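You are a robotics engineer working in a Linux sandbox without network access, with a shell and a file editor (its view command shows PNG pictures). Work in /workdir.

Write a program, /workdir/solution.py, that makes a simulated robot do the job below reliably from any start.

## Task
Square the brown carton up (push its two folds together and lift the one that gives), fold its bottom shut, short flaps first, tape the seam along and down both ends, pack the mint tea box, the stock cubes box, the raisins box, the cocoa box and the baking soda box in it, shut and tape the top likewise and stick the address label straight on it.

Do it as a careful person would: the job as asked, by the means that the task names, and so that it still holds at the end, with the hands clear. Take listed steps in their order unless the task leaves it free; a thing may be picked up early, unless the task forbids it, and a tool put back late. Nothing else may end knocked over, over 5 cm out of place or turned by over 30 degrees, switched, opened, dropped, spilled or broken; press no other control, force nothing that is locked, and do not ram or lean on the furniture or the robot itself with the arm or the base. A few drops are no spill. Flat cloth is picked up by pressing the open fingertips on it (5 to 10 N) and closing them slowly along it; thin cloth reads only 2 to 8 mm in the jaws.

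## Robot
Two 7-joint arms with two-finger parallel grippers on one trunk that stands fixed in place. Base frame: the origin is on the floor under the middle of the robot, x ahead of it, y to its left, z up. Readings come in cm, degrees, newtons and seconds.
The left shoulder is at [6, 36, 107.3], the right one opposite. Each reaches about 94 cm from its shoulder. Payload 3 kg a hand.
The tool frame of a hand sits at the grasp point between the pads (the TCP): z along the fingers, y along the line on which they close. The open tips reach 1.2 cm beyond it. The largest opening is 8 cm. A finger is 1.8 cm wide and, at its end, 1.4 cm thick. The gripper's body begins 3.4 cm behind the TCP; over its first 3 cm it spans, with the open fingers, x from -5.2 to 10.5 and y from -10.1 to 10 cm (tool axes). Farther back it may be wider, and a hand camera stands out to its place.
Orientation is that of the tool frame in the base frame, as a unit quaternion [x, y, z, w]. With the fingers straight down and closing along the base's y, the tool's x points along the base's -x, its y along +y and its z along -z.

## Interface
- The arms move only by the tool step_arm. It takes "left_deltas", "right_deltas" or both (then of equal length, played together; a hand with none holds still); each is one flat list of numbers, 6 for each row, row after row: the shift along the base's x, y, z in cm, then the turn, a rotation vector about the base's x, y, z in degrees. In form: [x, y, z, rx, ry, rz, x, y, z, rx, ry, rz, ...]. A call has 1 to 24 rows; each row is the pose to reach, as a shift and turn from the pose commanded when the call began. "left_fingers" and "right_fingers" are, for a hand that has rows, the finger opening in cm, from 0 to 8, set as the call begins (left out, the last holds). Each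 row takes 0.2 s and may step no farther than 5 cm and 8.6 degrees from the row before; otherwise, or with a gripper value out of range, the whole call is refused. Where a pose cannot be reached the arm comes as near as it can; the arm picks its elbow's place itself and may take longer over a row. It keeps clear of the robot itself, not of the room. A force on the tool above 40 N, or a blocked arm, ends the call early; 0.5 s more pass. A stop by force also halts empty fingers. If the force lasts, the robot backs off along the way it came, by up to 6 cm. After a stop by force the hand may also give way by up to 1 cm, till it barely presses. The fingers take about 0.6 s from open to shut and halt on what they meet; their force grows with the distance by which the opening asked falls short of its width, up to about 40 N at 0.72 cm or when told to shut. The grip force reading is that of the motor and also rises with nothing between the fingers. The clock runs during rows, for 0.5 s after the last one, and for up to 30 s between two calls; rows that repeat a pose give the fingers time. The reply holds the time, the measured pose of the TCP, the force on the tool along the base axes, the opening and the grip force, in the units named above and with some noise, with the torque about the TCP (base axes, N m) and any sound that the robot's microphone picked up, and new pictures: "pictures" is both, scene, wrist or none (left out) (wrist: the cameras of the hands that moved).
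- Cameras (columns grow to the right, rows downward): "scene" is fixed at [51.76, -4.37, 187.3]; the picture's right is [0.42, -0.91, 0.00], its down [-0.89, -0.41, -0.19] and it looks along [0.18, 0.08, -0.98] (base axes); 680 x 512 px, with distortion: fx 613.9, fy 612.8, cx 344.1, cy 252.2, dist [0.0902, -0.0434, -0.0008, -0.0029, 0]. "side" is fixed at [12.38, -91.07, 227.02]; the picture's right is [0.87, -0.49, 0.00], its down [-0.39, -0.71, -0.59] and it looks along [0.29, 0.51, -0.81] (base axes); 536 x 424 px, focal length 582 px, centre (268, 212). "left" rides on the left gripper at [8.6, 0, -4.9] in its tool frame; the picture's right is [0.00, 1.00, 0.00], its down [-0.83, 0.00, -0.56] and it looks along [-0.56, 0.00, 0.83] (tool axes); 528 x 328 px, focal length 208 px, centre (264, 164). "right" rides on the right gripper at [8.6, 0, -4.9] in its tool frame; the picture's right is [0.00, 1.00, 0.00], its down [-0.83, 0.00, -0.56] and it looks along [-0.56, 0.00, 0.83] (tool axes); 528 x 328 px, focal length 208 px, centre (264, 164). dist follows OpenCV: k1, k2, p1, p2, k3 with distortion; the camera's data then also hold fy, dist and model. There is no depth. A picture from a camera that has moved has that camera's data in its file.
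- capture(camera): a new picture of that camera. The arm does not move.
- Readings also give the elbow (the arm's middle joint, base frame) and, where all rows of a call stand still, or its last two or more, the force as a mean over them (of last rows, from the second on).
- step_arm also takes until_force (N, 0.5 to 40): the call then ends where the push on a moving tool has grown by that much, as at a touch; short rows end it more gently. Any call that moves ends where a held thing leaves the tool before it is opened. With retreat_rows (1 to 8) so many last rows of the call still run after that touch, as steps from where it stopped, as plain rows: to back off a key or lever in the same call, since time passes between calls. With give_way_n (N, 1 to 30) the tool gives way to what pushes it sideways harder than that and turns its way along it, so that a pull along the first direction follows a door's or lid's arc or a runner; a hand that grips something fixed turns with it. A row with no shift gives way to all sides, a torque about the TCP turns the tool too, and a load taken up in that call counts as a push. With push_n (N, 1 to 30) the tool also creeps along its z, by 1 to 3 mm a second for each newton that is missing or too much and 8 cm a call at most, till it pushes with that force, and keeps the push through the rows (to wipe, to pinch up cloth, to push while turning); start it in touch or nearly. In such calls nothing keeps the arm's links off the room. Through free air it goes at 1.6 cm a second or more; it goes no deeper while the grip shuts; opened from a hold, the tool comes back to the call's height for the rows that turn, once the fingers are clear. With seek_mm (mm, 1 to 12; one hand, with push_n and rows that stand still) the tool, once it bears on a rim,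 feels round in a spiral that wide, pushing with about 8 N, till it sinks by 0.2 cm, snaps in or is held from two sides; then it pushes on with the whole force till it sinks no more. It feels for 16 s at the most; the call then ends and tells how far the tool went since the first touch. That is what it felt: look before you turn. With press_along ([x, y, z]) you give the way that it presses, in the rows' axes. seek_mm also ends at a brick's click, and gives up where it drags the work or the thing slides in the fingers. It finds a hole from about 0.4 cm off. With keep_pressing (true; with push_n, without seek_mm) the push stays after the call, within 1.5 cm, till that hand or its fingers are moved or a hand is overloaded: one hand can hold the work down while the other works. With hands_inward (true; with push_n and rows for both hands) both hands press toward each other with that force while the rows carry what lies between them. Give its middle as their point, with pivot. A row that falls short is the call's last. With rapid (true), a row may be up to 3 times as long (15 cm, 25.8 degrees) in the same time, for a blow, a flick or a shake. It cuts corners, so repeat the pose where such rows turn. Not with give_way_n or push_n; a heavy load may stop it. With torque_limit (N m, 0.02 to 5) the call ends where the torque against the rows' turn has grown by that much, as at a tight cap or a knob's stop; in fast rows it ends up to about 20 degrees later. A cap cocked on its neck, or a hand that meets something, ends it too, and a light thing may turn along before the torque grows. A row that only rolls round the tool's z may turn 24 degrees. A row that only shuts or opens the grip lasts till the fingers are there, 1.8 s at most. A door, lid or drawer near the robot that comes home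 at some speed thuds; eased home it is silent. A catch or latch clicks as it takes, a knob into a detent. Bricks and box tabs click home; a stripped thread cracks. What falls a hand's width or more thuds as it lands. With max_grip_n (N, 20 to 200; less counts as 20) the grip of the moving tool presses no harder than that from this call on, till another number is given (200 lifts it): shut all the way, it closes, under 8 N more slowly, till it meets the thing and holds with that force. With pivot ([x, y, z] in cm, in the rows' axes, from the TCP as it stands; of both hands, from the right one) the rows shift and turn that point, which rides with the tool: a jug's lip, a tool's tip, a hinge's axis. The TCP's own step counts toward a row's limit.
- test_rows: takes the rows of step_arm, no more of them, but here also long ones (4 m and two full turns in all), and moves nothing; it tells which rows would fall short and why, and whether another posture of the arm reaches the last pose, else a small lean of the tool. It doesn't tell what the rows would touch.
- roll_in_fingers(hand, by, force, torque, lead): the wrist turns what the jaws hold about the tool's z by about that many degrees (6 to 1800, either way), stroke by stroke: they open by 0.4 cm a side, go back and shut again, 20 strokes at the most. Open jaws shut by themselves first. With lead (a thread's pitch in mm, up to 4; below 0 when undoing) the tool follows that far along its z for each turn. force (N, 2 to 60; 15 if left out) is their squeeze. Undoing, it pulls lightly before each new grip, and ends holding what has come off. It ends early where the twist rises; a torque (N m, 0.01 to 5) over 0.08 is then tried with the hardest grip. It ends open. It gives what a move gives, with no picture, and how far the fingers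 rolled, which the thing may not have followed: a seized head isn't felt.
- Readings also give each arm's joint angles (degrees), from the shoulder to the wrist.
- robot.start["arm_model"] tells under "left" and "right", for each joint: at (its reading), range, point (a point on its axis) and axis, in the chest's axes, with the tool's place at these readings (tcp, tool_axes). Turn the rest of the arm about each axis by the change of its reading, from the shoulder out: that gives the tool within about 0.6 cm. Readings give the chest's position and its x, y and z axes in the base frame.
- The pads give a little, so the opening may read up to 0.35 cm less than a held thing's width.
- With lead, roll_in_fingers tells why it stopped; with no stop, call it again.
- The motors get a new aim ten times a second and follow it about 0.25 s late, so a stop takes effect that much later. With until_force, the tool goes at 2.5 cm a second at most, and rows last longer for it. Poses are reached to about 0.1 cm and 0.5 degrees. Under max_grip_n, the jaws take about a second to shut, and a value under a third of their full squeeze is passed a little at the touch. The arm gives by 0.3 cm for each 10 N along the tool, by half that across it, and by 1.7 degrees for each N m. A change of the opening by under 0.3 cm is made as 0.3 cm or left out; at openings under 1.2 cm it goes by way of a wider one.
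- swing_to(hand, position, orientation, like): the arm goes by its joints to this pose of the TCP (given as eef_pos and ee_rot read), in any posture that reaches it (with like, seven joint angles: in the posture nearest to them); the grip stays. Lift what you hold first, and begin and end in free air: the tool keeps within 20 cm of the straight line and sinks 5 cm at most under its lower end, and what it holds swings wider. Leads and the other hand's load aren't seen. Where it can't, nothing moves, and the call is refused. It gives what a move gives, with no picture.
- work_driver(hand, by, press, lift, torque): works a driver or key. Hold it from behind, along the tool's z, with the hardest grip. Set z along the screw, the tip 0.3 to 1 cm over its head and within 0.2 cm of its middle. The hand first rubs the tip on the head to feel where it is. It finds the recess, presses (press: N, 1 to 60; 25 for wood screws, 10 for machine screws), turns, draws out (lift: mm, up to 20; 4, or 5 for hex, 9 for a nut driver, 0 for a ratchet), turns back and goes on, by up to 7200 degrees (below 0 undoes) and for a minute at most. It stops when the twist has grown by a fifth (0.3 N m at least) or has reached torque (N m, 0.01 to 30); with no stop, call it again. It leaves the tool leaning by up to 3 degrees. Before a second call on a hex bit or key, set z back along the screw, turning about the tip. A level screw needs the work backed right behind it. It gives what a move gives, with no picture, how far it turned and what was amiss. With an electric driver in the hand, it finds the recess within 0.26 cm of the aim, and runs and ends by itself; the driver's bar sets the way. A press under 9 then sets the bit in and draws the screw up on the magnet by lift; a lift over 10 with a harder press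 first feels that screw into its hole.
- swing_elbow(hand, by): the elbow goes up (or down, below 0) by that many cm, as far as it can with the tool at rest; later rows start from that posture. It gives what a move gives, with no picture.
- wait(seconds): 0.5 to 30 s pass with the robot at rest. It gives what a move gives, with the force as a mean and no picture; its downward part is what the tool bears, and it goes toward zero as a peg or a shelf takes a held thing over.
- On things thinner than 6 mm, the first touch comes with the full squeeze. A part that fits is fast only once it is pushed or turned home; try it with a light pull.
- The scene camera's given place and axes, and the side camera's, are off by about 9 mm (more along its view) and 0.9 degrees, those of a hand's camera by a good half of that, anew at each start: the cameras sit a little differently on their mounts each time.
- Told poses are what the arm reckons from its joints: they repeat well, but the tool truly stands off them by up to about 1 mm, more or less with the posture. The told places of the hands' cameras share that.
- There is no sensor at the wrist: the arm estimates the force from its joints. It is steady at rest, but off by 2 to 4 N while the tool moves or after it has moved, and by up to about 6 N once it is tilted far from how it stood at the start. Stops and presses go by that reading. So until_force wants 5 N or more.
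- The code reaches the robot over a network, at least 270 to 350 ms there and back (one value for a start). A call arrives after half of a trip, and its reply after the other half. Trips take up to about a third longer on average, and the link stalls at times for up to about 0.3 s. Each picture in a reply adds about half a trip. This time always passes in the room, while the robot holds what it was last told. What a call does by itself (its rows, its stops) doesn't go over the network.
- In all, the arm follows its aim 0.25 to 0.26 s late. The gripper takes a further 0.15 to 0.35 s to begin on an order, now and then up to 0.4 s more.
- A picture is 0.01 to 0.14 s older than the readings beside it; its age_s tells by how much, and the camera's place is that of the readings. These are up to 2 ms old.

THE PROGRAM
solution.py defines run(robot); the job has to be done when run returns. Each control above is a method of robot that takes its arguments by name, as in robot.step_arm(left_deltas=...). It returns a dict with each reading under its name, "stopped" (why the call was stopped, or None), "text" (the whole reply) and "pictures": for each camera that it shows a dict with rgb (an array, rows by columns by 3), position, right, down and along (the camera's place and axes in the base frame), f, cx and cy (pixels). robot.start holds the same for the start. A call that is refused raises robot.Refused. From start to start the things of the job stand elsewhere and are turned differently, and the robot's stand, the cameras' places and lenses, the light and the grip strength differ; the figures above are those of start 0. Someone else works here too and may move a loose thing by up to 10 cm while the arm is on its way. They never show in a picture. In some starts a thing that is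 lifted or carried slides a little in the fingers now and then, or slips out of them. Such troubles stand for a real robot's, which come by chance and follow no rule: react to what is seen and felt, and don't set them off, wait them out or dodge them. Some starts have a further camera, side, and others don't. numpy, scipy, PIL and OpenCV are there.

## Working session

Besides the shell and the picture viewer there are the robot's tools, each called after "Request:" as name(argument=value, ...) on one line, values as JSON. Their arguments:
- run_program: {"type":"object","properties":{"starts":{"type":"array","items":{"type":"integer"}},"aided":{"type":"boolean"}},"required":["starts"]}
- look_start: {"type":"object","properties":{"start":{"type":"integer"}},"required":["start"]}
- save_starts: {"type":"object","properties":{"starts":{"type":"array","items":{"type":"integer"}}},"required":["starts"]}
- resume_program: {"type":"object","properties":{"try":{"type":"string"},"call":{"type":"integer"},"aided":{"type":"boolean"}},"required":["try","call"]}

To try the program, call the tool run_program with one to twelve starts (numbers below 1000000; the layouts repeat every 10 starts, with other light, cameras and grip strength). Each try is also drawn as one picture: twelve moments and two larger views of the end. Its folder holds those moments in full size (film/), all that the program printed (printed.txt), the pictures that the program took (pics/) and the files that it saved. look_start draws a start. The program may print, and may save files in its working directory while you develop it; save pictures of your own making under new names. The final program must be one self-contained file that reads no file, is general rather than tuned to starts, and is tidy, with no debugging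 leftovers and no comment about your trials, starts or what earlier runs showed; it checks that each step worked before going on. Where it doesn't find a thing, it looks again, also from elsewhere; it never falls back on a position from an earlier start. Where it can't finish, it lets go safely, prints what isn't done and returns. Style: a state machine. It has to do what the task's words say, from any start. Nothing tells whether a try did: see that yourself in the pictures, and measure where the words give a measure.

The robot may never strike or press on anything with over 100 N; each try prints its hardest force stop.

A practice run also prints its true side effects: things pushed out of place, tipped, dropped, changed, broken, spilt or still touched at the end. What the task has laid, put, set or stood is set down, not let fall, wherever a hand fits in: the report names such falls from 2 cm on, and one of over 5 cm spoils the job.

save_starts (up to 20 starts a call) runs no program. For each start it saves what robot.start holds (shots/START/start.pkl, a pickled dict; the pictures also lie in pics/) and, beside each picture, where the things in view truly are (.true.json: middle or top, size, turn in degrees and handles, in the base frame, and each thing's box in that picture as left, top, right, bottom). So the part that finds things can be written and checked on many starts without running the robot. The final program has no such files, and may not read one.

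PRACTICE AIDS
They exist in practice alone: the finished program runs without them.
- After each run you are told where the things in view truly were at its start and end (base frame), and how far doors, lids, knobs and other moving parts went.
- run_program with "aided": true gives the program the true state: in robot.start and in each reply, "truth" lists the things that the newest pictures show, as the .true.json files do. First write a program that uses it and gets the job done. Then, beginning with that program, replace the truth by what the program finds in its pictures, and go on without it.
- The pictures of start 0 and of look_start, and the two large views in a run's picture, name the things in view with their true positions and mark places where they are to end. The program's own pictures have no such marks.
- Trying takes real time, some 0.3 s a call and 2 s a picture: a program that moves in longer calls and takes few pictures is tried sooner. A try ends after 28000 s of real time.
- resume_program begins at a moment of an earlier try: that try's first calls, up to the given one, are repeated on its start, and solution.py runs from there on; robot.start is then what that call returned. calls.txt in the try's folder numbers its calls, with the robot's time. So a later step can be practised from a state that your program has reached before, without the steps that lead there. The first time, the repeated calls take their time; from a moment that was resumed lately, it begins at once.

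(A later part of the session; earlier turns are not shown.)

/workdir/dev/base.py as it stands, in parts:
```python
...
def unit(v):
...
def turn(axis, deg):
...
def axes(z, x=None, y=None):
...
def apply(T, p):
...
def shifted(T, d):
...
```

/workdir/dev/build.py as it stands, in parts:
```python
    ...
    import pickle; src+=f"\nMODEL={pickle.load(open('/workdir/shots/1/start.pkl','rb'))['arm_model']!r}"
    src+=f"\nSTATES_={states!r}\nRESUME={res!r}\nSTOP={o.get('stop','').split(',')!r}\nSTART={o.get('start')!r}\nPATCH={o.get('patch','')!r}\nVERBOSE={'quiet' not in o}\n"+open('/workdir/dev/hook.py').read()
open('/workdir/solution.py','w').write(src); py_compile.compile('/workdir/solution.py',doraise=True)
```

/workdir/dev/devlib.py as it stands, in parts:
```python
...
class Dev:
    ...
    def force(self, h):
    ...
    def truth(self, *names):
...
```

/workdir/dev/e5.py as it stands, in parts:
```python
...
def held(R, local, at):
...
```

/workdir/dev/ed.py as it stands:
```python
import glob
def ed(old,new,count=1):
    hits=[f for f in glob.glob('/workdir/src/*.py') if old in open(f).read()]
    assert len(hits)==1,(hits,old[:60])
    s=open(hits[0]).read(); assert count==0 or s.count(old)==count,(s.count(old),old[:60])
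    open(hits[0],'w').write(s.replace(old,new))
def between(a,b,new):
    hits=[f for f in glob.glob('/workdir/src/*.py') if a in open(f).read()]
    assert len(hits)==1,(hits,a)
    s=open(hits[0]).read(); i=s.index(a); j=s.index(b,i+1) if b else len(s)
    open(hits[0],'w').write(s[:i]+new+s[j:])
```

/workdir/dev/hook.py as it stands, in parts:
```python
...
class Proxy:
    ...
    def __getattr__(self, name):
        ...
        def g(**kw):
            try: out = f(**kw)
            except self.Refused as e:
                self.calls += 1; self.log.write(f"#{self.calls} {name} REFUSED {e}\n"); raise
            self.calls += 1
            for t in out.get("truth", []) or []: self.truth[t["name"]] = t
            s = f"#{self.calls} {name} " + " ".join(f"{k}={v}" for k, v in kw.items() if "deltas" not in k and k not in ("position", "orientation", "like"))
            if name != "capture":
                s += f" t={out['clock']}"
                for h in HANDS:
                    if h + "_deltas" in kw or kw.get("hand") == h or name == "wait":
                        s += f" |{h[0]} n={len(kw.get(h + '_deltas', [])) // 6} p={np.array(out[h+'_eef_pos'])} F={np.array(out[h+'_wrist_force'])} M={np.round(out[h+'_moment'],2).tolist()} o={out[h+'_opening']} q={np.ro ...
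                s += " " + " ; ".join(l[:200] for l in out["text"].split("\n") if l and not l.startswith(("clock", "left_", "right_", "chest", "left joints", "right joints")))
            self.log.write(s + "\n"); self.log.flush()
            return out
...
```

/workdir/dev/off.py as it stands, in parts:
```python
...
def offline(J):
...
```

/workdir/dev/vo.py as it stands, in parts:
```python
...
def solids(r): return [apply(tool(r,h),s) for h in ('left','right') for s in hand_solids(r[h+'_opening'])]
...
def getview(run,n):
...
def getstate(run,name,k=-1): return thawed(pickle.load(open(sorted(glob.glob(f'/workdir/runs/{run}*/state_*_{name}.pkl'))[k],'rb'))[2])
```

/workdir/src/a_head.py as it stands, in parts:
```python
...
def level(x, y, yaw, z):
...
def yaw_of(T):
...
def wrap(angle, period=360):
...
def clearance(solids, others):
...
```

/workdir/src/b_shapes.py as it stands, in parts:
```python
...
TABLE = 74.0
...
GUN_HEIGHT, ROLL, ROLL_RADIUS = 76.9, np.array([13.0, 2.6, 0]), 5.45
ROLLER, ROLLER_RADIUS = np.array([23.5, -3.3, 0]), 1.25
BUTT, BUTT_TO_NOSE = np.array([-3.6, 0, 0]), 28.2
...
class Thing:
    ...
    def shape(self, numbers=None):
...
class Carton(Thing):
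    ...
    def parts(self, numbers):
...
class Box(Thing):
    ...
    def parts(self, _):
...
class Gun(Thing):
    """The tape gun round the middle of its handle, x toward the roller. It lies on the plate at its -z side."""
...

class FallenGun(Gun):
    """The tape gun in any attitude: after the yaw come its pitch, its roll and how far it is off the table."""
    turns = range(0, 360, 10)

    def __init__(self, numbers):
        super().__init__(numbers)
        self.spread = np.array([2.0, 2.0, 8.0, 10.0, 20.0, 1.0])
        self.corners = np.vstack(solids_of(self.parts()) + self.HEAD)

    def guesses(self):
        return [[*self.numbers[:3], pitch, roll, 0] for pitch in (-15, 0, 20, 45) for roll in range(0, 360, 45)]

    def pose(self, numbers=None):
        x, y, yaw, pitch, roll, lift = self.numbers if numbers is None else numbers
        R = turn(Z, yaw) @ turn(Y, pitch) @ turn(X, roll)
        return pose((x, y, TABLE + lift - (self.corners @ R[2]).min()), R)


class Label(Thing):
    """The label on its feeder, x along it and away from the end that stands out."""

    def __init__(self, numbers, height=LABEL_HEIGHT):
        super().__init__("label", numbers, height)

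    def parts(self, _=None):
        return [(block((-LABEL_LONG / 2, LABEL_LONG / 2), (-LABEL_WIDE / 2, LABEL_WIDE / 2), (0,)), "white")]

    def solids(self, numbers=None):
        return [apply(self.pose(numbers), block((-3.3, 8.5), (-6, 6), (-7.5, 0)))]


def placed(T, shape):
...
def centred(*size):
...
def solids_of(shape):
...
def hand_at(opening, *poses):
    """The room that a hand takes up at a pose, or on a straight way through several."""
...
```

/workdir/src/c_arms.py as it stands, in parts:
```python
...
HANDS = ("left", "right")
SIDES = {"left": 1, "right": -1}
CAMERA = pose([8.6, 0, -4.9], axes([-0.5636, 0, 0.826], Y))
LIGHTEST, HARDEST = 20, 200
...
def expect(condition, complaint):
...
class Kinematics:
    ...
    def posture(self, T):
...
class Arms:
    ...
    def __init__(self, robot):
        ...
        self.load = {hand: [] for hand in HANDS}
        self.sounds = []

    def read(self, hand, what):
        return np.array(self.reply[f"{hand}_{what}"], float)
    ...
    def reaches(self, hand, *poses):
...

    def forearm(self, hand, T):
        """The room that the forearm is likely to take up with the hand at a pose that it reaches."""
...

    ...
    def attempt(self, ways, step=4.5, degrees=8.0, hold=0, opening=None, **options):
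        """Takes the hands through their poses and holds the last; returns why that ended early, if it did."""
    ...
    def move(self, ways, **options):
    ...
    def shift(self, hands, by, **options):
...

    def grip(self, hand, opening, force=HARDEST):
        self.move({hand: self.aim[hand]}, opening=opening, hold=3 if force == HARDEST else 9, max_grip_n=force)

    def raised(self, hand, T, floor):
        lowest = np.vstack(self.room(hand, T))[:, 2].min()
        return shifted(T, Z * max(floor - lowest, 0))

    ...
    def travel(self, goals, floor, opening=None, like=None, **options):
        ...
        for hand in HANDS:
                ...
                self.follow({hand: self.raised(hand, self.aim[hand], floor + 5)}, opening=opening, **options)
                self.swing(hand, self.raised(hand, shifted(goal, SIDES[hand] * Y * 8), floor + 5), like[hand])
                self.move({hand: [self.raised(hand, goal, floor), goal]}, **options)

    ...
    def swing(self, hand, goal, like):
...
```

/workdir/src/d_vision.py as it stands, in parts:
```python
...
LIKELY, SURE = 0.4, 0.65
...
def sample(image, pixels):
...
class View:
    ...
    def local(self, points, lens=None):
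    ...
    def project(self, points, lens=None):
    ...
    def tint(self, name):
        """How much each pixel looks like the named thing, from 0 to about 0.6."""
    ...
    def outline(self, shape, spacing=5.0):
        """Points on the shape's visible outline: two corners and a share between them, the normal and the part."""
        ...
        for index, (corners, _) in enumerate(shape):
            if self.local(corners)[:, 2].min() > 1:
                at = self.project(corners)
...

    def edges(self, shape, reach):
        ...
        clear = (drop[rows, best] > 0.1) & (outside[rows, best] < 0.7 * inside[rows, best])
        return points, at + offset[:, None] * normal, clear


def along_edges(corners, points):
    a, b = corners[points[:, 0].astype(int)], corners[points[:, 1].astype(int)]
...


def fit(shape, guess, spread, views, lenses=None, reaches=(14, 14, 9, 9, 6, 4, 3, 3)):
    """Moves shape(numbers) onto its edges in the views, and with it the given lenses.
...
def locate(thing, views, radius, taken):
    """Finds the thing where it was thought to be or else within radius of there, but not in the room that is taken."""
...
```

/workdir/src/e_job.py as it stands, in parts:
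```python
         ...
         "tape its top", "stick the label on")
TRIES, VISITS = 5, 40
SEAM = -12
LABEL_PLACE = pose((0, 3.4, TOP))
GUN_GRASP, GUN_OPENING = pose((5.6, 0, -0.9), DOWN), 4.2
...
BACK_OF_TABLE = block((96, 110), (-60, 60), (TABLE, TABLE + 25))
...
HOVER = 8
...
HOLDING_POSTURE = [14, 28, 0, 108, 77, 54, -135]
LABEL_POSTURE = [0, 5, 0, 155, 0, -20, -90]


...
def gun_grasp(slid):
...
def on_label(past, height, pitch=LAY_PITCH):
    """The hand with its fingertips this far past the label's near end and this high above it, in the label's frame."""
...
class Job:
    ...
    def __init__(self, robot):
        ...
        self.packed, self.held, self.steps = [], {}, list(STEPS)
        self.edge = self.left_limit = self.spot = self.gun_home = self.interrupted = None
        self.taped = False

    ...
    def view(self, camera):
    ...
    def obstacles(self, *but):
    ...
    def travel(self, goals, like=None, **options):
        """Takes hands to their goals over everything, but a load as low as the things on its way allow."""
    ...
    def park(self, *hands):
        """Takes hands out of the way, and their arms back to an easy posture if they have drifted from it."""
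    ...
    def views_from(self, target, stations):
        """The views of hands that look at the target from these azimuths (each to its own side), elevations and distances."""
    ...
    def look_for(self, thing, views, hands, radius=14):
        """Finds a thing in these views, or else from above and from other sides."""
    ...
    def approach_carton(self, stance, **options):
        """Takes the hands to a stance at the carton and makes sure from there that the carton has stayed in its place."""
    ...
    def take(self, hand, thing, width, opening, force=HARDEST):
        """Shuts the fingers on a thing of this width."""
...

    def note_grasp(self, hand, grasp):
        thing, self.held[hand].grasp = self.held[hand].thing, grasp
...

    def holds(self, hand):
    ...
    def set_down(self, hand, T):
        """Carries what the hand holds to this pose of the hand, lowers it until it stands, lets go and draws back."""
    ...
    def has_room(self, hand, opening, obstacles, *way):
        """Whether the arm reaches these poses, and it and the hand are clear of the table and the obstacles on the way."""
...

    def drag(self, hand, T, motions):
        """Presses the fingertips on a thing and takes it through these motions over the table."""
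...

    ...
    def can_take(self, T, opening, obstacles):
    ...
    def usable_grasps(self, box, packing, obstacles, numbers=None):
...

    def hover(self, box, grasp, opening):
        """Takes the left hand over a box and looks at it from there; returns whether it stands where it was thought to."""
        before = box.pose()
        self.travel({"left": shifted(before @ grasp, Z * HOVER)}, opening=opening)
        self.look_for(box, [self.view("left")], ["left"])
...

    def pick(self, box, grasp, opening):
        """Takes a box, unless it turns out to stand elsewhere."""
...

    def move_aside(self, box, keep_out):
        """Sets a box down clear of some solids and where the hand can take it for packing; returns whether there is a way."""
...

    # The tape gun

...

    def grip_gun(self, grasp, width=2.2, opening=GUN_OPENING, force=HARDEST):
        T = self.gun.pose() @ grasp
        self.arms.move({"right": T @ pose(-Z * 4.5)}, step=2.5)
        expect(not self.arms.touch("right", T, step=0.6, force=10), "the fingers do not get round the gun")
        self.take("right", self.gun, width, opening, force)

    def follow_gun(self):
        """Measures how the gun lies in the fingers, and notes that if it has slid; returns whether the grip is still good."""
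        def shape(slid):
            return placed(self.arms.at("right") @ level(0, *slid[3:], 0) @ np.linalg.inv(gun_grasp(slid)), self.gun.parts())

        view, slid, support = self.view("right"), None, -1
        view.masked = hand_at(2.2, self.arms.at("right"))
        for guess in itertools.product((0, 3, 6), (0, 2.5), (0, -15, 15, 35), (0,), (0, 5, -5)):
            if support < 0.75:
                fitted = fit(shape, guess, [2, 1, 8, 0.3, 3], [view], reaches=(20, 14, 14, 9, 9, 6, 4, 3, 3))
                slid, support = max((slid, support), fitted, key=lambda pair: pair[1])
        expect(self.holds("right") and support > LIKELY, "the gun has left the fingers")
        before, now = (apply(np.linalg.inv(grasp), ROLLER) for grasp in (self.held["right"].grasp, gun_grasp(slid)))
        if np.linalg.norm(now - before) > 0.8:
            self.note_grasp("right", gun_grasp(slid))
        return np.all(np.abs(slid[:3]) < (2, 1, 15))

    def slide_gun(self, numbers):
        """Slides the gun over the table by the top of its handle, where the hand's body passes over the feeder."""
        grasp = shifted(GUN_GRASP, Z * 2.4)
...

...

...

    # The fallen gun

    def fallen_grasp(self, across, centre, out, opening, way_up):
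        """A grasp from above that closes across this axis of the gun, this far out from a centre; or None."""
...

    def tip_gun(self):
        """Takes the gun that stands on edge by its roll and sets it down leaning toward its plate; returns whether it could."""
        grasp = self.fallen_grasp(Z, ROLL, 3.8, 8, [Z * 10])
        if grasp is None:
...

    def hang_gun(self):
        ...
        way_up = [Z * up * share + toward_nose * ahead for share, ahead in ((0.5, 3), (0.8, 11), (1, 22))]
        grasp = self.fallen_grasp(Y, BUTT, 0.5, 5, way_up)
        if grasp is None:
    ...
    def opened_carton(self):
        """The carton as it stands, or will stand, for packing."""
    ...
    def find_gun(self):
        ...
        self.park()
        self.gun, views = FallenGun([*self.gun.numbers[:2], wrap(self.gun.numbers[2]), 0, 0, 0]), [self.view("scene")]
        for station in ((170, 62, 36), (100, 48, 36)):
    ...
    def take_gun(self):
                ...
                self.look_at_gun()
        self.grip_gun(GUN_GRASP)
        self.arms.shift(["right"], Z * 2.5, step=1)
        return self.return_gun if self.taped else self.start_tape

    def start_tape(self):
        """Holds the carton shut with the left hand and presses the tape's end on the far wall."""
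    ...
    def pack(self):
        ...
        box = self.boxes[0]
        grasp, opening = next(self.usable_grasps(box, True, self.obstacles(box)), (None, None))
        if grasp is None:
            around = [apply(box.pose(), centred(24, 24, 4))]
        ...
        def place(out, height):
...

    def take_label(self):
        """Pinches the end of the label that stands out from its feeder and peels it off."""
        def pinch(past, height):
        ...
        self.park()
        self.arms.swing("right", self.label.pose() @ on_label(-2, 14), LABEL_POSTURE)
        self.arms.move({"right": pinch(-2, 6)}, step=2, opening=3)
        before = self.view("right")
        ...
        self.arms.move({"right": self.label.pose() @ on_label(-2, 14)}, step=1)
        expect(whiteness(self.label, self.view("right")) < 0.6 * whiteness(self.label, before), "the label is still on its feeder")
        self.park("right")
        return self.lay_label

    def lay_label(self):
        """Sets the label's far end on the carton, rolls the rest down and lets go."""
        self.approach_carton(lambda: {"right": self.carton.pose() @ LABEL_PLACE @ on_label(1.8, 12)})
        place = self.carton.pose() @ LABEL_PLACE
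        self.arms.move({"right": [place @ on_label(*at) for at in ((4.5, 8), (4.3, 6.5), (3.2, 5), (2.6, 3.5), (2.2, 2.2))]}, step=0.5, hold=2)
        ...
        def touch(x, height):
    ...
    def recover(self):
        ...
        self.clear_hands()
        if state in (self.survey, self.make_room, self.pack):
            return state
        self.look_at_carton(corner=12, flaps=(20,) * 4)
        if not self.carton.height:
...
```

View /workdir/v/a.png

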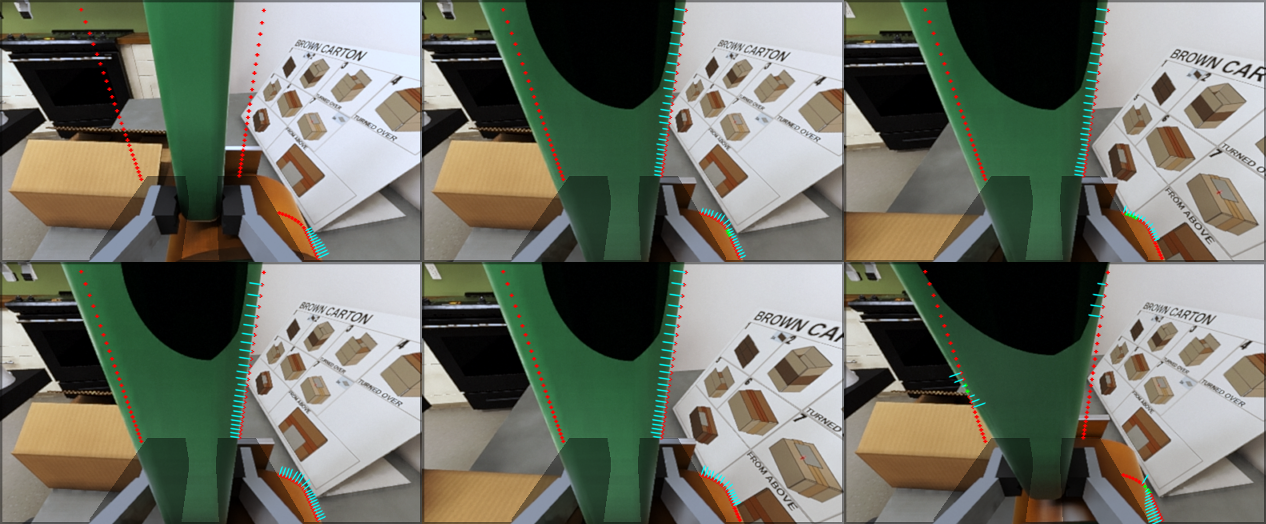

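```bash
cd /workdir/dev; cat > t38.py <<'E'
exec(open('/workdir/dev/vo.py').read())
import re
def shares(view,shape,k=3):
    points=view.outline(shape); at=view.project(along_edges(np.vstack(solids_of(shape)),points))
    inside,outside=(np.log(sample(view.rgb,at+s*points[:,3:5])+10) for s in (-k,k))
    d=np.linalg.norm(inside-outside,axis=1)
    return ' '.join(f"{np.percentile(d[points[:,5]==p],35):.2f}" for p in sorted(set(points[:,5])))
for run in sys.argv[1:]:
    L=open(f'/workdir/runs/{run}/log.txt').read().split('\n'); ref=None; out=[]
    for i,l in enumerate(L):
        if l.startswith('== start_tape'): ref=None; out.append('\n  ')
        if 'capture camera=right' in l and 'fit ?' in L[i+1]:
            n=int(l.split()[0][1:]); v=getview(run,n); T=v.told@np.linalg.inv(CAMERA); v.masked=hand_at(2.2,T)
            g=Gun([0,0,0]); shape=lambda s: placed(T@level(0,*s[3:],0)@np.linalg.inv(gun_grasp(s)),g.parts())
            if ref is None:
                ref,s=fit(shape,np.zeros(5),[2,1,8,0.3,3],[v],reaches=(20,14,14,9,9,6,4,3,3)); out.append(f"ref{ref[:3].round(1)} (moved: {shares(v,shape(ref+[0.8,0,0,0,0]))};{shares(v,shape(ref+[2,0,0,0,0]))};{shares(v,shape(ref-[0.8,0,0,0,0]))};{shares(v,shape(ref-[2,0,0,0,0]))})")
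            out.append(f"{n}:{shares(v,shape(ref))} |")
    print(run,*out)
E
python3 t38.py 097_start34 097_start36 097_start37 097_start39
```

```text
097_start34 
   ref[-0.3 -0.2 -0.2] (moved: 0.28 0.77;0.15 0.68;0.01;0.02) 102:0.68 | 109:0.84 | 114:0.53 | 121:0.77 | 127:0.19 | 129:0.27 | 
   ref[-0.5  2.6  1.2] (moved: 0.29 1.07;0.06 0.76 1.10;0.16 1.09;0.04 1.25) 438:0.76 1.12 | 
   ref[-0.1 -0.1 -1.4] (moved: 0.27 0.17;0.16 0.28;0.09;0.03) 467:0.59 | 474:1.01 | 
   ref[-0.2 -0.1 -2.1] (moved: 0.28 0.05;0.12 0.18;0.13;0.03) 541:0.68 | 548:0.96 | 
   ref[  0.3   1.7 -14.1] (moved: 0.38 0.90;0.10 0.80 1.11;0.28;0.06) 581:0.97 0.80 | 
   ref[-0.1 -0.1 -1.5] (moved: 0.29 0.09;0.14 0.54;0.15;0.04) 609:0.63 | 616:1.00 | 621:0.83 | 628:0.85 | 634:0.58 | 636:0.43 |
097_start36 
   ref[-0.  -0.  -0.7] (moved: 0.29 0.92;1.12 0.80;0.01 1.15;0.02) 122:1.04 1.18 | 129:0.76 1.24 | 134:0.80 0.35 | 141:0.78 0.49 | 147:0.80 0.77 | 149:0.84 0.83 | 
   ref[-0.  -0.  -0.6] (moved: 0.30 1.06;1.07 1.06;0.46 1.08;0.05) 389:1.15 1.08 | 396:1.17 1.04 | 401:0.62 0.36 | 408:1.11 0.42 | 414:1.21 0.52 | 416:1.42 0.67 | 
   ref[ 0.1 -0.1 -0.7] (moved: 0.34 1.09;0.96 1.12;0.10 1.02;0.06) 474:1.00 1.06 | 481:1.02 0.86 | 486:0.49 0.39 | 493:1.16 0.37 | 499:1.08 0.53 | 501:1.38 0.60 | 
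   ref[-0.1 -0.2 -0.8] (moved: 0.31 1.08;1.03 1.11;0.05 1.07;0.04) 551:0.72 1.07 | 558:1.05 1.01 | 563:0.49 0.36 | 570:0.93 0.42 | 576:0.95 0.64 | 578:1.26 0.71 |
097_start37 
   ref[-0.   0.1 -0.1] (moved: 0.32 1.19 0.79;0.73 0.77;0.03 0.86;0.03 0.80) 100:0.64 1.00 0.82 | 107:0.83 0.93 0.73 | 
   ref[-0.   0.1 -0.2] (moved: 0.29 1.26 0.84;0.72 0.84;0.02 0.92;0.02 0.88) 140:0.63 1.00 0.90 | 147:0.79 1.07 1.04 | 152:0.79 0.84 1.04 | 159:1.18 0.68 0.92 | 165:0.69 0.88 0.89 | 167:0.86 0.89 0.87 | 
   ref[-0.1  0.   0. ] (moved: 0.32 1.40 0.98;0.98 0.94;0.02 1.06;0.04 1.03) 396:0.63 1.30 1.04 | 403:0.57 1.09 0.70 | 408:0.89 0.99 1.13 | 415:0.76 1.25 1.04 | 421:0.69 0.72 1.21 | 423:1.07 0.74 1.17 |
097_start39 
   ref[-0.6  0.1 -0.2] (moved: 0.70 1.17;1.15 1.16;0.02;0.02) 100:0.12 1.15 | 107:0.28 0.96 | 112:0.14 0.50 | 119:0.04 0.46 | 125:0.10 0.67 | 127:0.15 0.46 | 
   ref[-0.2 -0.   0.3] (moved: 0.31 1.20;1.16 1.16;0.04 1.14;0.05) 369:0.83 1.16 | 376:1.02 1.06 | 381:0.95 0.61 | 388:1.13 0.54 | 394:0.80 0.69 | 396:0.14 0.05 |
```

```bash
cd /workdir/dev; python3 - <<'E'
from ed import *
# shapes
between('class FallenGun(Gun):','class Label(Thing):','''class Fallen:
    """A thing in any attitude: after the yaw come its pitch, its roll and how far it is off the table."""
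    ATTITUDES = ()

    def guesses(self):
        return [[*self.numbers[:3], *attitude] for attitude in self.ATTITUDES]

    def pose(self, numbers=None):
        x, y, yaw, pitch, roll, lift = self.numbers if numbers is None else numbers
        R = turn(Z, yaw) @ turn(Y, pitch) @ turn(X, roll)
        return pose((x, y, TABLE + lift - (self.corners @ R[2]).min()), R)


class FallenGun(Fallen, Gun):
    ATTITUDES = list(itertools.product((-15, 0, 20, 45), range(0, 360, 45), [0]))
    turns = range(0, 360, 10)

    def __init__(self, gun):
        super().__init__([*gun.numbers[:2], wrap(gun.numbers[2]), 0, 0, 0])
        self.spread = np.array([2.0, 2.0, 8.0, 10.0, 20.0, 1.0])
        self.corners = np.vstack(solids_of(self.parts()) + self.HEAD)


class FallenBox(Fallen, Box):
    ATTITUDES = [(0, 0, 0), (0, 90, 0), (90, 0, 0), (0, 0, 3.5), (0, 40, 0), (0, -40, 0), (35, 0, 0), (-35, 0, 0)]

    def __init__(self, box):
        super().__init__(box.name, [*box.numbers[:3], 0, 0, 0])
        self.spread = np.array([2.0, 2.0, 8.0, 5.0, 5.0, 0.5])
        self.corners = centred(*self.size)


''')
ed("self.gun, views = FallenGun([*self.gun.numbers[:2], wrap(self.gun.numbers[2]), 0, 0, 0]), [self.view(\"scene\")]","self.gun, views = FallenGun(self.gun), [self.view(\"scene\")]")
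# arms
ed('''        self.sounds = []

    def read(''','''        self.sounds, self.force = [], dict.fromkeys(HANDS, HARDEST)

    def read(''')
between('    def grip(self, hand, opening, force=HARDEST):','    def raised(','''    def grip(self, hand, opening, force=HARDEST):
        limit, self.force[hand] = {} if force == self.force[hand] else {"max_grip_n": force}, force
        stop = self.attempt({hand: self.aim[hand]}, opening=opening, hold=3 if force == HARDEST else 9, **limit)
        expect(not stop or "left the tool" in stop, f"a grip ended early: {stop}")

''')
ed('''    def forearm(self, hand, T):''','''    def strain(self, hand, T):
        """How far the wrist is from an easy bend and roll with the hand at a pose that it reaches."""
        *_, bend, roll = self.kinematics[hand].posture(T)
        return max(25 - bend, 0) + max(abs(roll + 45) - 115, 0)

    def forearm(self, hand, T):''')
ed('''                self.swing(hand, self.raised(hand, shifted(goal, SIDES[hand] * Y * 8), floor + 5), like[hand])
''','''                above = [self.raised(hand, shifted(goal, SIDES[hand] * Y * aside), floor + 5) for aside in (8, 0)]
                self.swing(hand, next((T for T in above if self.reaches(hand, T)), self.raised(hand, goal, floor)), like[hand])
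''')
# vision
ed("if self.local(corners)[:, 2].min() > 1:","if self.local(corners)[:, 2].min() > 0.5:")
ed('''def along_edges(corners, points):''','''    def shows(self, shape):
        """Whether each part of the shape has its tint inside of its outline and any change of colour across it."""
        points = self.outline(shape)
        at, parts = self.project(along_edges(np.vstack(solids_of(shape)), points)), points[:, 5].astype(int)
        for part in set(parts):
            inside, outside = (at[parts == part] + by * points[parts == part, 3:5] for by in (-3, 3))
            change = np.linalg.norm(np.log((sample(self.rgb, inside) + 10) / (sample(self.rgb, outside) + 10)), axis=1)
            if np.mean((change > 0.18) & (sample(self.tint(shape[part][1]), inside) > 0.12)) < 0.6:
                return False
        return len(points) > 0


def along_edges(corners, points):''')
ed('''        return points, at + offset[:, None] * normal, clear


    def shows''','''        return points, at + offset[:, None] * normal, clear

    def shows''')
between('    def follow_gun(self):','    def slide_gun(','''    def follow_gun(self):
        """Measures how the gun lies in the fingers, and notes that if it has slid; returns whether the grip is still good."""
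        def shape(slid):
            return placed(self.arms.at("right") @ level(0, *slid[3:], 0) @ np.linalg.inv(gun_grasp(slid)), self.gun.parts())

        view = self.view("right")
        view.masked = hand_at(2.2, self.arms.at("right"))
        support = self.slid is not None and view.shows(shape(self.slid))
        for guess in itertools.product((0, 3, 6), (0, 2.5), (0, -15, 15, 35), (0,), (0, 5, -5)):
            if support < 0.75:
                fitted = fit(shape, guess, [2, 1, 8, 0.3, 3], [view], reaches=(20, 14, 14, 9, 9, 6, 4, 3, 3))
                self.slid, support = max((self.slid, support), fitted, key=lambda pair: pair[1])
        expect(self.holds("right") and support > LIKELY, "the gun has left the fingers")
        before, now = (apply(np.linalg.inv(grasp), ROLLER) for grasp in (self.held["right"].grasp, gun_grasp(self.slid)))
        if np.linalg.norm(now - before) > 0.8:
            self.note_grasp("right", gun_grasp(self.slid))
        return np.all(np.abs(self.slid[:3]) < (2, 1, 15))

''')
ed('''        self.grip_gun(GUN_GRASP)
        self.arms.shift(["right"], Z * 2.5, step=1)
''','''        self.grip_gun(GUN_GRASP)
        self.slid = None
        expect(self.follow_gun(), "the gun lies askew in the fingers")
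        self.arms.shift(["right"], Z * 2.5, step=1)
''')
ed("self.spot = self.gun_home = self.interrupted = None","self.spot = self.gun_home = self.slid = self.at_hand = self.interrupted = None")
ed('TRIES, VISITS = 5, 40','TRIES, VISITS = 7, 40')
# boxes
ed('''        before = box.pose()
        self.travel({"left": shifted(before @ grasp, Z * HOVER)}, opening=opening)''','''        before, self.at_hand = box.pose(), self.boxes.index(box)
        self.travel({"left": shifted(before @ grasp, Z * HOVER)}, opening=opening)''')
ed('''    def hover(self, box, grasp, opening):''','''    def easiest_grasps(self, box, packing):
        grasps = self.usable_grasps(box, packing, self.obstacles(box))
        return sorted(grasps, key=lambda grasp: self.arms.strain("left", box.pose() @ grasp[0]))

    def hover(self, box, grasp, opening):''')
between('    def move_aside(self, box, keep_out):','    # The tape gun','''    def places_for(self, box):
        """Places and turns for a box on the table, the nearest first."""
        places = [[x, y] for x in np.arange(self.edge + 6, 86, 2.0) for y in np.arange(self.left_limit, self.spot[1] + 18, -2.0)]
        places.sort(key=lambda place: np.hypot(*(place - box.numbers[:2])) - 2 * min(place[1] - self.spot[1], 28))
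        yaws = sorted(range(0, 360, 45), key=lambda yaw: abs(wrap(yaw - box.numbers[2])))
        return [np.array([*place, yaw]) for place in places for yaw in yaws]

    def move_aside(self, box, keep_out):
        """Sets a box down clear of some solids and where the hand can take it for packing; returns whether there is a way."""
        others, later = self.obstacles(box), self.obstacles(box, self.carton) + self.opened_carton().solids()
        grasps = self.easiest_grasps(box, False)
        for room, numbers in itertools.product((3, 1), self.places_for(box) if grasps else ()):
            if clearance(box.solids(numbers), others + keep_out) > room and any(self.usable_grasps(box, True, later, numbers)):
                for grasp, opening in grasps:
                    T = box.pose(numbers) @ grasp
                    if self.can_take(T, opening, others) and self.arms.strain("left", T) < 60 / room:
                        if self.pick(box, grasp, opening):
                            self.set_down("left", T)
                            box.numbers = numbers
                        return True
        return False

    def lay_flat(self, box):
        """Takes a fallen box and sets it down on the table, leaning toward its broad side; returns whether it could."""
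        others, upright = self.obstacles(box), np.abs(box.pose()[2, :3])
        across = Y if upright[1] < 0.5 else X
        width = across @ box.size
        grasp = self.fallen_grasp("left", box, across, 0 * Z, upright @ box.size / 2 - 0.9, min(width + 2, 8), [Z * 12])
        for numbers, over in itertools.product(self.places_for(box) if grasp is not None else (), (0, 180)):
            R = turn(Z, numbers[2]) @ turn(across, over)
            along = R @ grasp[:3, 2]
            R = turn(np.cross(Z, along) + 1e-9 * X, np.clip(np.degrees(np.arccos(-along[2])) - 50, 0, 42)) @ R
            leant = pose((*numbers[:2], TABLE - (box.corners @ R[2]).min()), R)
            T = leant @ grasp
            if clearance([apply(leant, box.corners)], others) > 3 and self.has_room("left", 8, others, T, T @ pose(-Z * 5), shifted(T, Z * 12)):
                self.reach_and_take("left", box, grasp, width, min(width + 2, 8))
                self.set_down("left", T)
                box.numbers[:3] = numbers
                return True
        return False

''')
ed('''        grasp, opening = next(self.usable_grasps(box, True, self.obstacles(box)), (None, None))
''','''        self.at_hand, (grasp, opening) = 0, next(iter(self.easiest_grasps(box, True)), (None, None))
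''')
between('    def grip_gun(self, grasp','    def follow_gun(','''    def grip_gun(self, grasp, width=2.2, opening=GUN_OPENING, force=HARDEST):
        self.reach_and_take("right", self.gun, grasp, width, opening, force)

''')
ed('''    def note_grasp(self, hand, grasp):''','''    def reach_and_take(self, hand, thing, grasp, *grip):
        """Goes along the fingers to a grasp, given in the thing's frame, and takes the thing."""
        T = thing.pose() @ grasp
        self.arms.move({hand: T @ pose(-Z * 4.5)}, step=2.5)
        expect(not self.arms.touch(hand, T, step=0.6, force=10), f"the fingers do not get round the {thing.name}")
        self.take(hand, thing, *grip)

    def note_grasp(self, hand, grasp):''')
between('    # The fallen gun','    def tip_gun(','''    # The fallen gun

''')
ed('''    def drag(self, hand, T, motions):''','''    def fallen_grasp(self, hand, thing, across, centre, out, opening, way_up):
        """Takes the hand over a grasp that closes across an axis of a thing, this far out from a centre; returns it or None."""
        others, down = self.obstacles(thing) + [BACK_OF_TABLE], -thing.pose()[2, :3]
        for lean, side in itertools.product((0, 15, -15, 30, -30, 45, -45), (1, -1)):
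            along = turn(across, lean) @ unit(down - (down @ across) * across)
            grasp = pose(centre - out * along, axes(along, side * np.cross(across, along)))
            T = thing.pose() @ grasp
            if (clearance(hand_at(opening, T), thing.solids()) > 0.3
                    and self.has_room(hand, opening, others, T @ pose(-Z * HOVER), T, *(shifted(T, by) for by in way_up))):
                self.travel({hand: T @ pose(-Z * HOVER)}, opening=opening)
                return grasp
        return None

    def drag(self, hand, T, motions):''')
ed('self.fallen_grasp(Z, ROLL','self.fallen_grasp("right", self.gun, Z, ROLL')
ed('self.fallen_grasp(Y, BUTT','self.fallen_grasp("right", self.gun, Y, BUTT')
ed('''    def take_label(self):''','''    def find_box(self):
        """Finds the box that was last at hand wherever and however it has come to lie, and lays it flat on the table."""
        self.park()
        box = self.boxes[self.at_hand] = FallenBox(self.boxes[self.at_hand])
        views = [self.view("scene")]
        self.look_for(box, views, ["left"], radius=35)
        for station in ((170, 55, 26), (110, 50, 26)):
            views += self.views_from(box.pose()[:3, 3], {"left": station})
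        self.look_for(box, views, ["left"], radius=6)
        T = box.pose()
        if abs(T[2, 2]) < 0.96 or box.numbers[5] > 1.5:
            self.park()
            expect(self.lay_flat(box), f"the fallen {box.name} box cannot be reached")
            return self.find_box
        self.boxes[self.at_hand] = Box(box.name, [*T[:2, 3], yaw_of(T)])
        return self.pack if self.carton.height else self.make_room

    def take_label(self):''')
ed('''        if state in (self.survey, self.make_room, self.pack):
            return state
''','''        if state in (self.survey, self.make_room, self.pack, self.find_box):
            return state if self.at_hand is None else self.find_box
''')
# label
ed('''"the label is still on its feeder")
        self.park("right")
''','''"the label is still on its feeder")
        self.arms.move({"right": self.label.pose() @ on_label(-4, 23, 80)})
        self.park("right")
''')
ed('''        self.approach_carton(lambda: {"right": self.carton.pose() @ LABEL_PLACE @ on_label(1.8, 12)})
''','''        self.arms.swing("right", self.carton.pose() @ LABEL_PLACE @ on_label(1.8, 20), LAYING_POSTURE)
        self.approach_carton(lambda: {"right": self.carton.pose() @ LABEL_PLACE @ on_label(1.8, 12)})
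''')
ed('''LABEL_POSTURE = [0, 5, 0, 155, 0, -20, -90]
''','''PEELING_POSTURE = [0, 5, 0, 155, 0, -20, -90]
LAYING_POSTURE = [12, 20, 30, 110, -74, 44, 15]
''')
ed('on_label(-2, 14), LABEL_POSTURE)','on_label(-2, 14), PEELING_POSTURE)')
ed('''        self.arms.swing("right", self.label.pose() @ on_label(-2, 14), PEEL''','''        self.arms.grip("right", 3)
        self.arms.swing("right", self.label.pose() @ on_label(-2, 14), PEEL''')
ed('''{"right": pinch(-2, 6)}, step=2, opening=3)''','''{"right": pinch(-2, 6)}, step=2)''')
E
python3 - <<'E'
s=open('/workdir/dev/hook.py').read()
s=s.replace('''self.log.write(f"#{self.calls} {name} REFUSED {e}\\n"); raise''','''self.log.write(f"#{self.calls} {name} REFUSED {e}\\n"); self.calls -= 1
                if "broke the call" in str(e): raise Halt
                raise''')
open('/workdir/dev/hook.py','w').write(s)
E
cat > t39.py <<'E'
exec(open('/workdir/dev/vo.py').read())
for run in sys.argv[1:]:
    L=open(f'/workdir/runs/{run}/log.txt').read().split('\n'); ref=None; out=[]
    for i,l in enumerate(L):
        if l.startswith('== start_tape'): ref=None; out.append('|')
        if 'capture camera=right' in l and 'fit ?' in L[i+1]:
            n=int(l.split()[0][1:]); v=getview(run,n); T=v.told@np.linalg.inv(CAMERA); v.masked=hand_at(2.2,T)
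            g=Gun([0,0,0]); shape=lambda s: placed(T@level(0,*s[3:],0)@np.linalg.inv(gun_grasp(s)),g.parts())
            if ref is None:
                ref,s=fit(shape,np.zeros(5),[2,1,8,0.3,3],[v],reaches=(20,14,14,9,9,6,4,3,3)); out.append(f"{ref[:3].round(1)} {s:.2f} moved:"+''.join(str(int(v.shows(shape(ref+[*d,0,0])))) for d in ([1,0,0],[2,0,0],[-1,0,0],[-2,0,0],[0,.5,0],[0,0,4],[0,0,-4])))
            out.append(f"{int(v.shows(shape(ref)))}")
    print(run,*out)
E
python3 t39.py 097_start34 097_start36 097_start37 097_start39 097_start35 097_start38
```

```text
097_start34 | [-0.4 -0.2  0. ] 0.97 moved:1000001 1 1 1 1 0 0 | [-0.5  2.6  1.2] 0.92 moved:1000111 1 | [-0.4 -0.2 -0.1] 1.00 moved:1000001 1 1 | [-0.5 -0.1  0.1] 0.96 moved:1000001 1 1 | [  0.3   1.7 -14.1] 0.80 moved:1000000 1 | [-0.5 -0.2  0.1] 0.97 moved:1000001 1 1 1 1 1 0
097_start36 | [ 0.  -0.  -0.8] 0.98 moved:1100000 1 1 1 1 1 1 | [-0.  -0.  -0.5] 0.80 moved:1100000 1 1 1 1 1 1 | [ 0.1 -0.1 -0.7] 0.77 moved:1101000 1 1 1 1 1 1 | [-0.1 -0.2 -0.8] 0.83 moved:1100000 1 1 1 1 1 1
097_start37 | [-0.   0.1 -0.1] 1.00 moved:0100000 1 1 | [-0.   0.1 -0.2] 1.00 moved:0100000 1 1 1 1 0 0 | [-0.1  0.   0. ] 1.00 moved:0100000 1 1 1 1 0 0
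097_start39 | [-0.6  0.1 -0.2] 0.94 moved:1100000 0 0 0 0 0 0 | [-0.2 -0.   0.3] 0.99 moved:1100000 1 1 1 1 1 0
097_start35 | [-0.1 -0.1 -0.1] 0.96 moved:1000000 1 1 1 1 1 1
097_start38 | [ 0.2  0.1 -1.1] 0.86 moved:1000000 1 1 1 1 1 0
```

```bash
cd /workdir/dev; cat > t40.py <<'E'
exec(open('/workdir/dev/off.py').read())
for n in ([67,27,30,0,90,0],[67,27,100,90,0,0],[80,30,10,0,90,0],[60,22,-60,0,-90,0],[84,20,70,90,0,0],[78.7,45.8,0,0,0,4],[70,18,0,0,40,0]):
    J=offline(getstate('097_start34','pack',4)); J.reach_and_take=lambda *a:None
    b=J.boxes[0]=FallenBox(J.boxes[0]); b.numbers[:]=n; t0=time.time(); print(b.name,n)
    print('   ',J.lay_flat(b),b.numbers[:3],round(time.time()-t0,1))
# fitting a flat box as a fallen one
import re
for run,ns,name in (('097_start34',(264,266),'stock cubes'),('097_start36',(301,),'baking soda')):
    vs=[getview(run,int(f[-7:-4])) for f in sorted(glob.glob(f'/workdir/runs/{run}/view_*.pkl')) if ns[0]<=int(f[-7:-4])<=ns[-1]+1]
    b=FallenBox(next(x for x in vs[0].job.boxes if x.name==name)); t0=time.time()
    print([v.cam for v in vs],locate(b,vs,35,[BACK_OF_TABLE]),b.numbers,vs[-1].truth[name+' box']['centre'],round(time.time()-t0,1))
E
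python3 t40.py; python3 t33.py 1 10
```

```text
mint tea [67, 27, 30, 0, 90, 0]
  travel {'left': [[-0.0, 0.0, -1.0], [67.0, 27.0, 86.6]]}
  set_down left [[-0.5, -0.5, -0.6], [68.5, 30.6, 78.5]]
    True [ 67.5   29.57 135.  ] 0.1
mint tea [67, 27, 100, 90, 0, 0]
  travel {'left': [[0.0, -0.0, -1.0], [67.0, 27.0, 88.1]]}
  set_down left [[-0.0, -0.8, -0.6], [67.5, 31.6, 79.5]]
    True [67.5  29.57 90.  ] 0.0
mint tea [80, 30, 10, 0, 90, 0]
  travel {'left': [[-0.0, 0.0, -1.0], [80.0, 30.0, 86.6]]}
  set_down left [[0.5, -0.5, -0.6], [70.5, 30.6, 78.5]]
    True [ 71.5   29.57 225.  ] 0.4
mint tea [60, 22, -60, 0, -90, 0]
  travel {'left': [[-0.6, -0.4, -0.7], [66.0, 25.5, 83.7]]}
    False [ 60.  22. -60.] 2.3
mint tea [84, 20, 70, 90, 0, 0]
  travel {'left': [[-0.0, 0.0, -1.0], [84.0, 20.0, 88.1]]}
  set_down left [[-0.0, -0.8, -0.6], [83.5, 27.6, 79.5]]
    True [83.5  25.57 90.  ] 0.1
mint tea [78.7, 45.8, 0, 0, 0, 4]
  travel {'left': [[0.0, 0.0, -1.0], [78.7, 45.8, 89.1]]}
  set_down left [[0.0, 0.0, -1.0], [71.5, 33.6, 77.1]]
    True [71.5  33.57  0.  ] 0.7
mint tea [70, 18, 0, 0, 40, 0]
  travel {'left': [[0.0, -0.3, -1.0], [70.0, 20.7, 87.3]]}
    False [70. 18.  0.] 2.1
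['left', 'scene'] True [ 67.6   27.64 139.39   0.47   0.61  -0.15] [67.4, 27.8, 75.3] 0.8
['left'] True [87.08 29.63 36.64 -0.08  0.26  0.01] [86.9, 29.5, 75.5] 0.3
0 ok 2 1 6 
1 ok 2 0 4 
2 ok 1 0 3 
3 ok 2 0 3 
4 ok 3 0 3 
5 ok 0 0 0 
6 ok 1 0 2 
7 ok 2 1 4 
8 ok 3 0 5 
9 ok 3 1 5 
```

```bash
cd /workdir; wc src/*.py; cat dev/build.py; nproc; free -g
```

```text
  100   347  2567 src/a_head.py
  177  1077  7834 src/b_shapes.py
  251  1574 13125 src/c_arms.py
  275  1900 15661 src/d_vision.py
 1068  6842 60024 src/e_job.py
 1871 11740 99211 total
#!/usr/bin/env python3
"""build.py [final] | [resume=run:call] [stop=a,b] [start=name] [patch=code] [quiet]"""
import sys,glob,re,base64,zlib,py_compile
src=''.join(open(f).read() for f in sorted(glob.glob('/workdir/src/[a-z]_*.py')))
o=dict(a.split('=',1) if '=' in a else (a,1) for a in sys.argv[1:])
if o.get('patch','').startswith('@'): o['patch']=open(o['patch'][1:]).read()
if 'final' not in o:
    states=re.findall(r'    def (\w+)\(self\):',src[src.index('    # States'):src.index('    # The machine')])
    res=''
    if 'resume' in o:
        run,call=o['resume'].split(':')
        f=sorted(glob.glob(f'/workdir/runs/{run}*/state_{int(call):03d}_*.pkl') if call.isdigit() else glob.glob(f'/workdir/runs/{run}*/state_*_{call}.pkl'))[-1]
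        print(f); res=base64.b64encode(zlib.compress(open(f,'rb').read())).decode()
    import pickle; src+=f"\nMODEL={pickle.load(open('/workdir/shots/1/start.pkl','rb'))['arm_model']!r}"
    src+=f"\nSTATES_={states!r}\nRESUME={res!r}\nSTOP={o.get('stop','').split(',')!r}\nSTART={o.get('start')!r}\nPATCH={o.get('patch','')!r}\nVERBOSE={'quiet' not in o}\n"+open('/workdir/dev/hook.py').read()
open('/workdir/solution.py','w').write(src); py_compile.compile('/workdir/solution.py',doraise=True)
2
               total        used        free      shared  buff/cache   available
Mem:               3           0           3           0           0           3
Swap:              0           0           0
```

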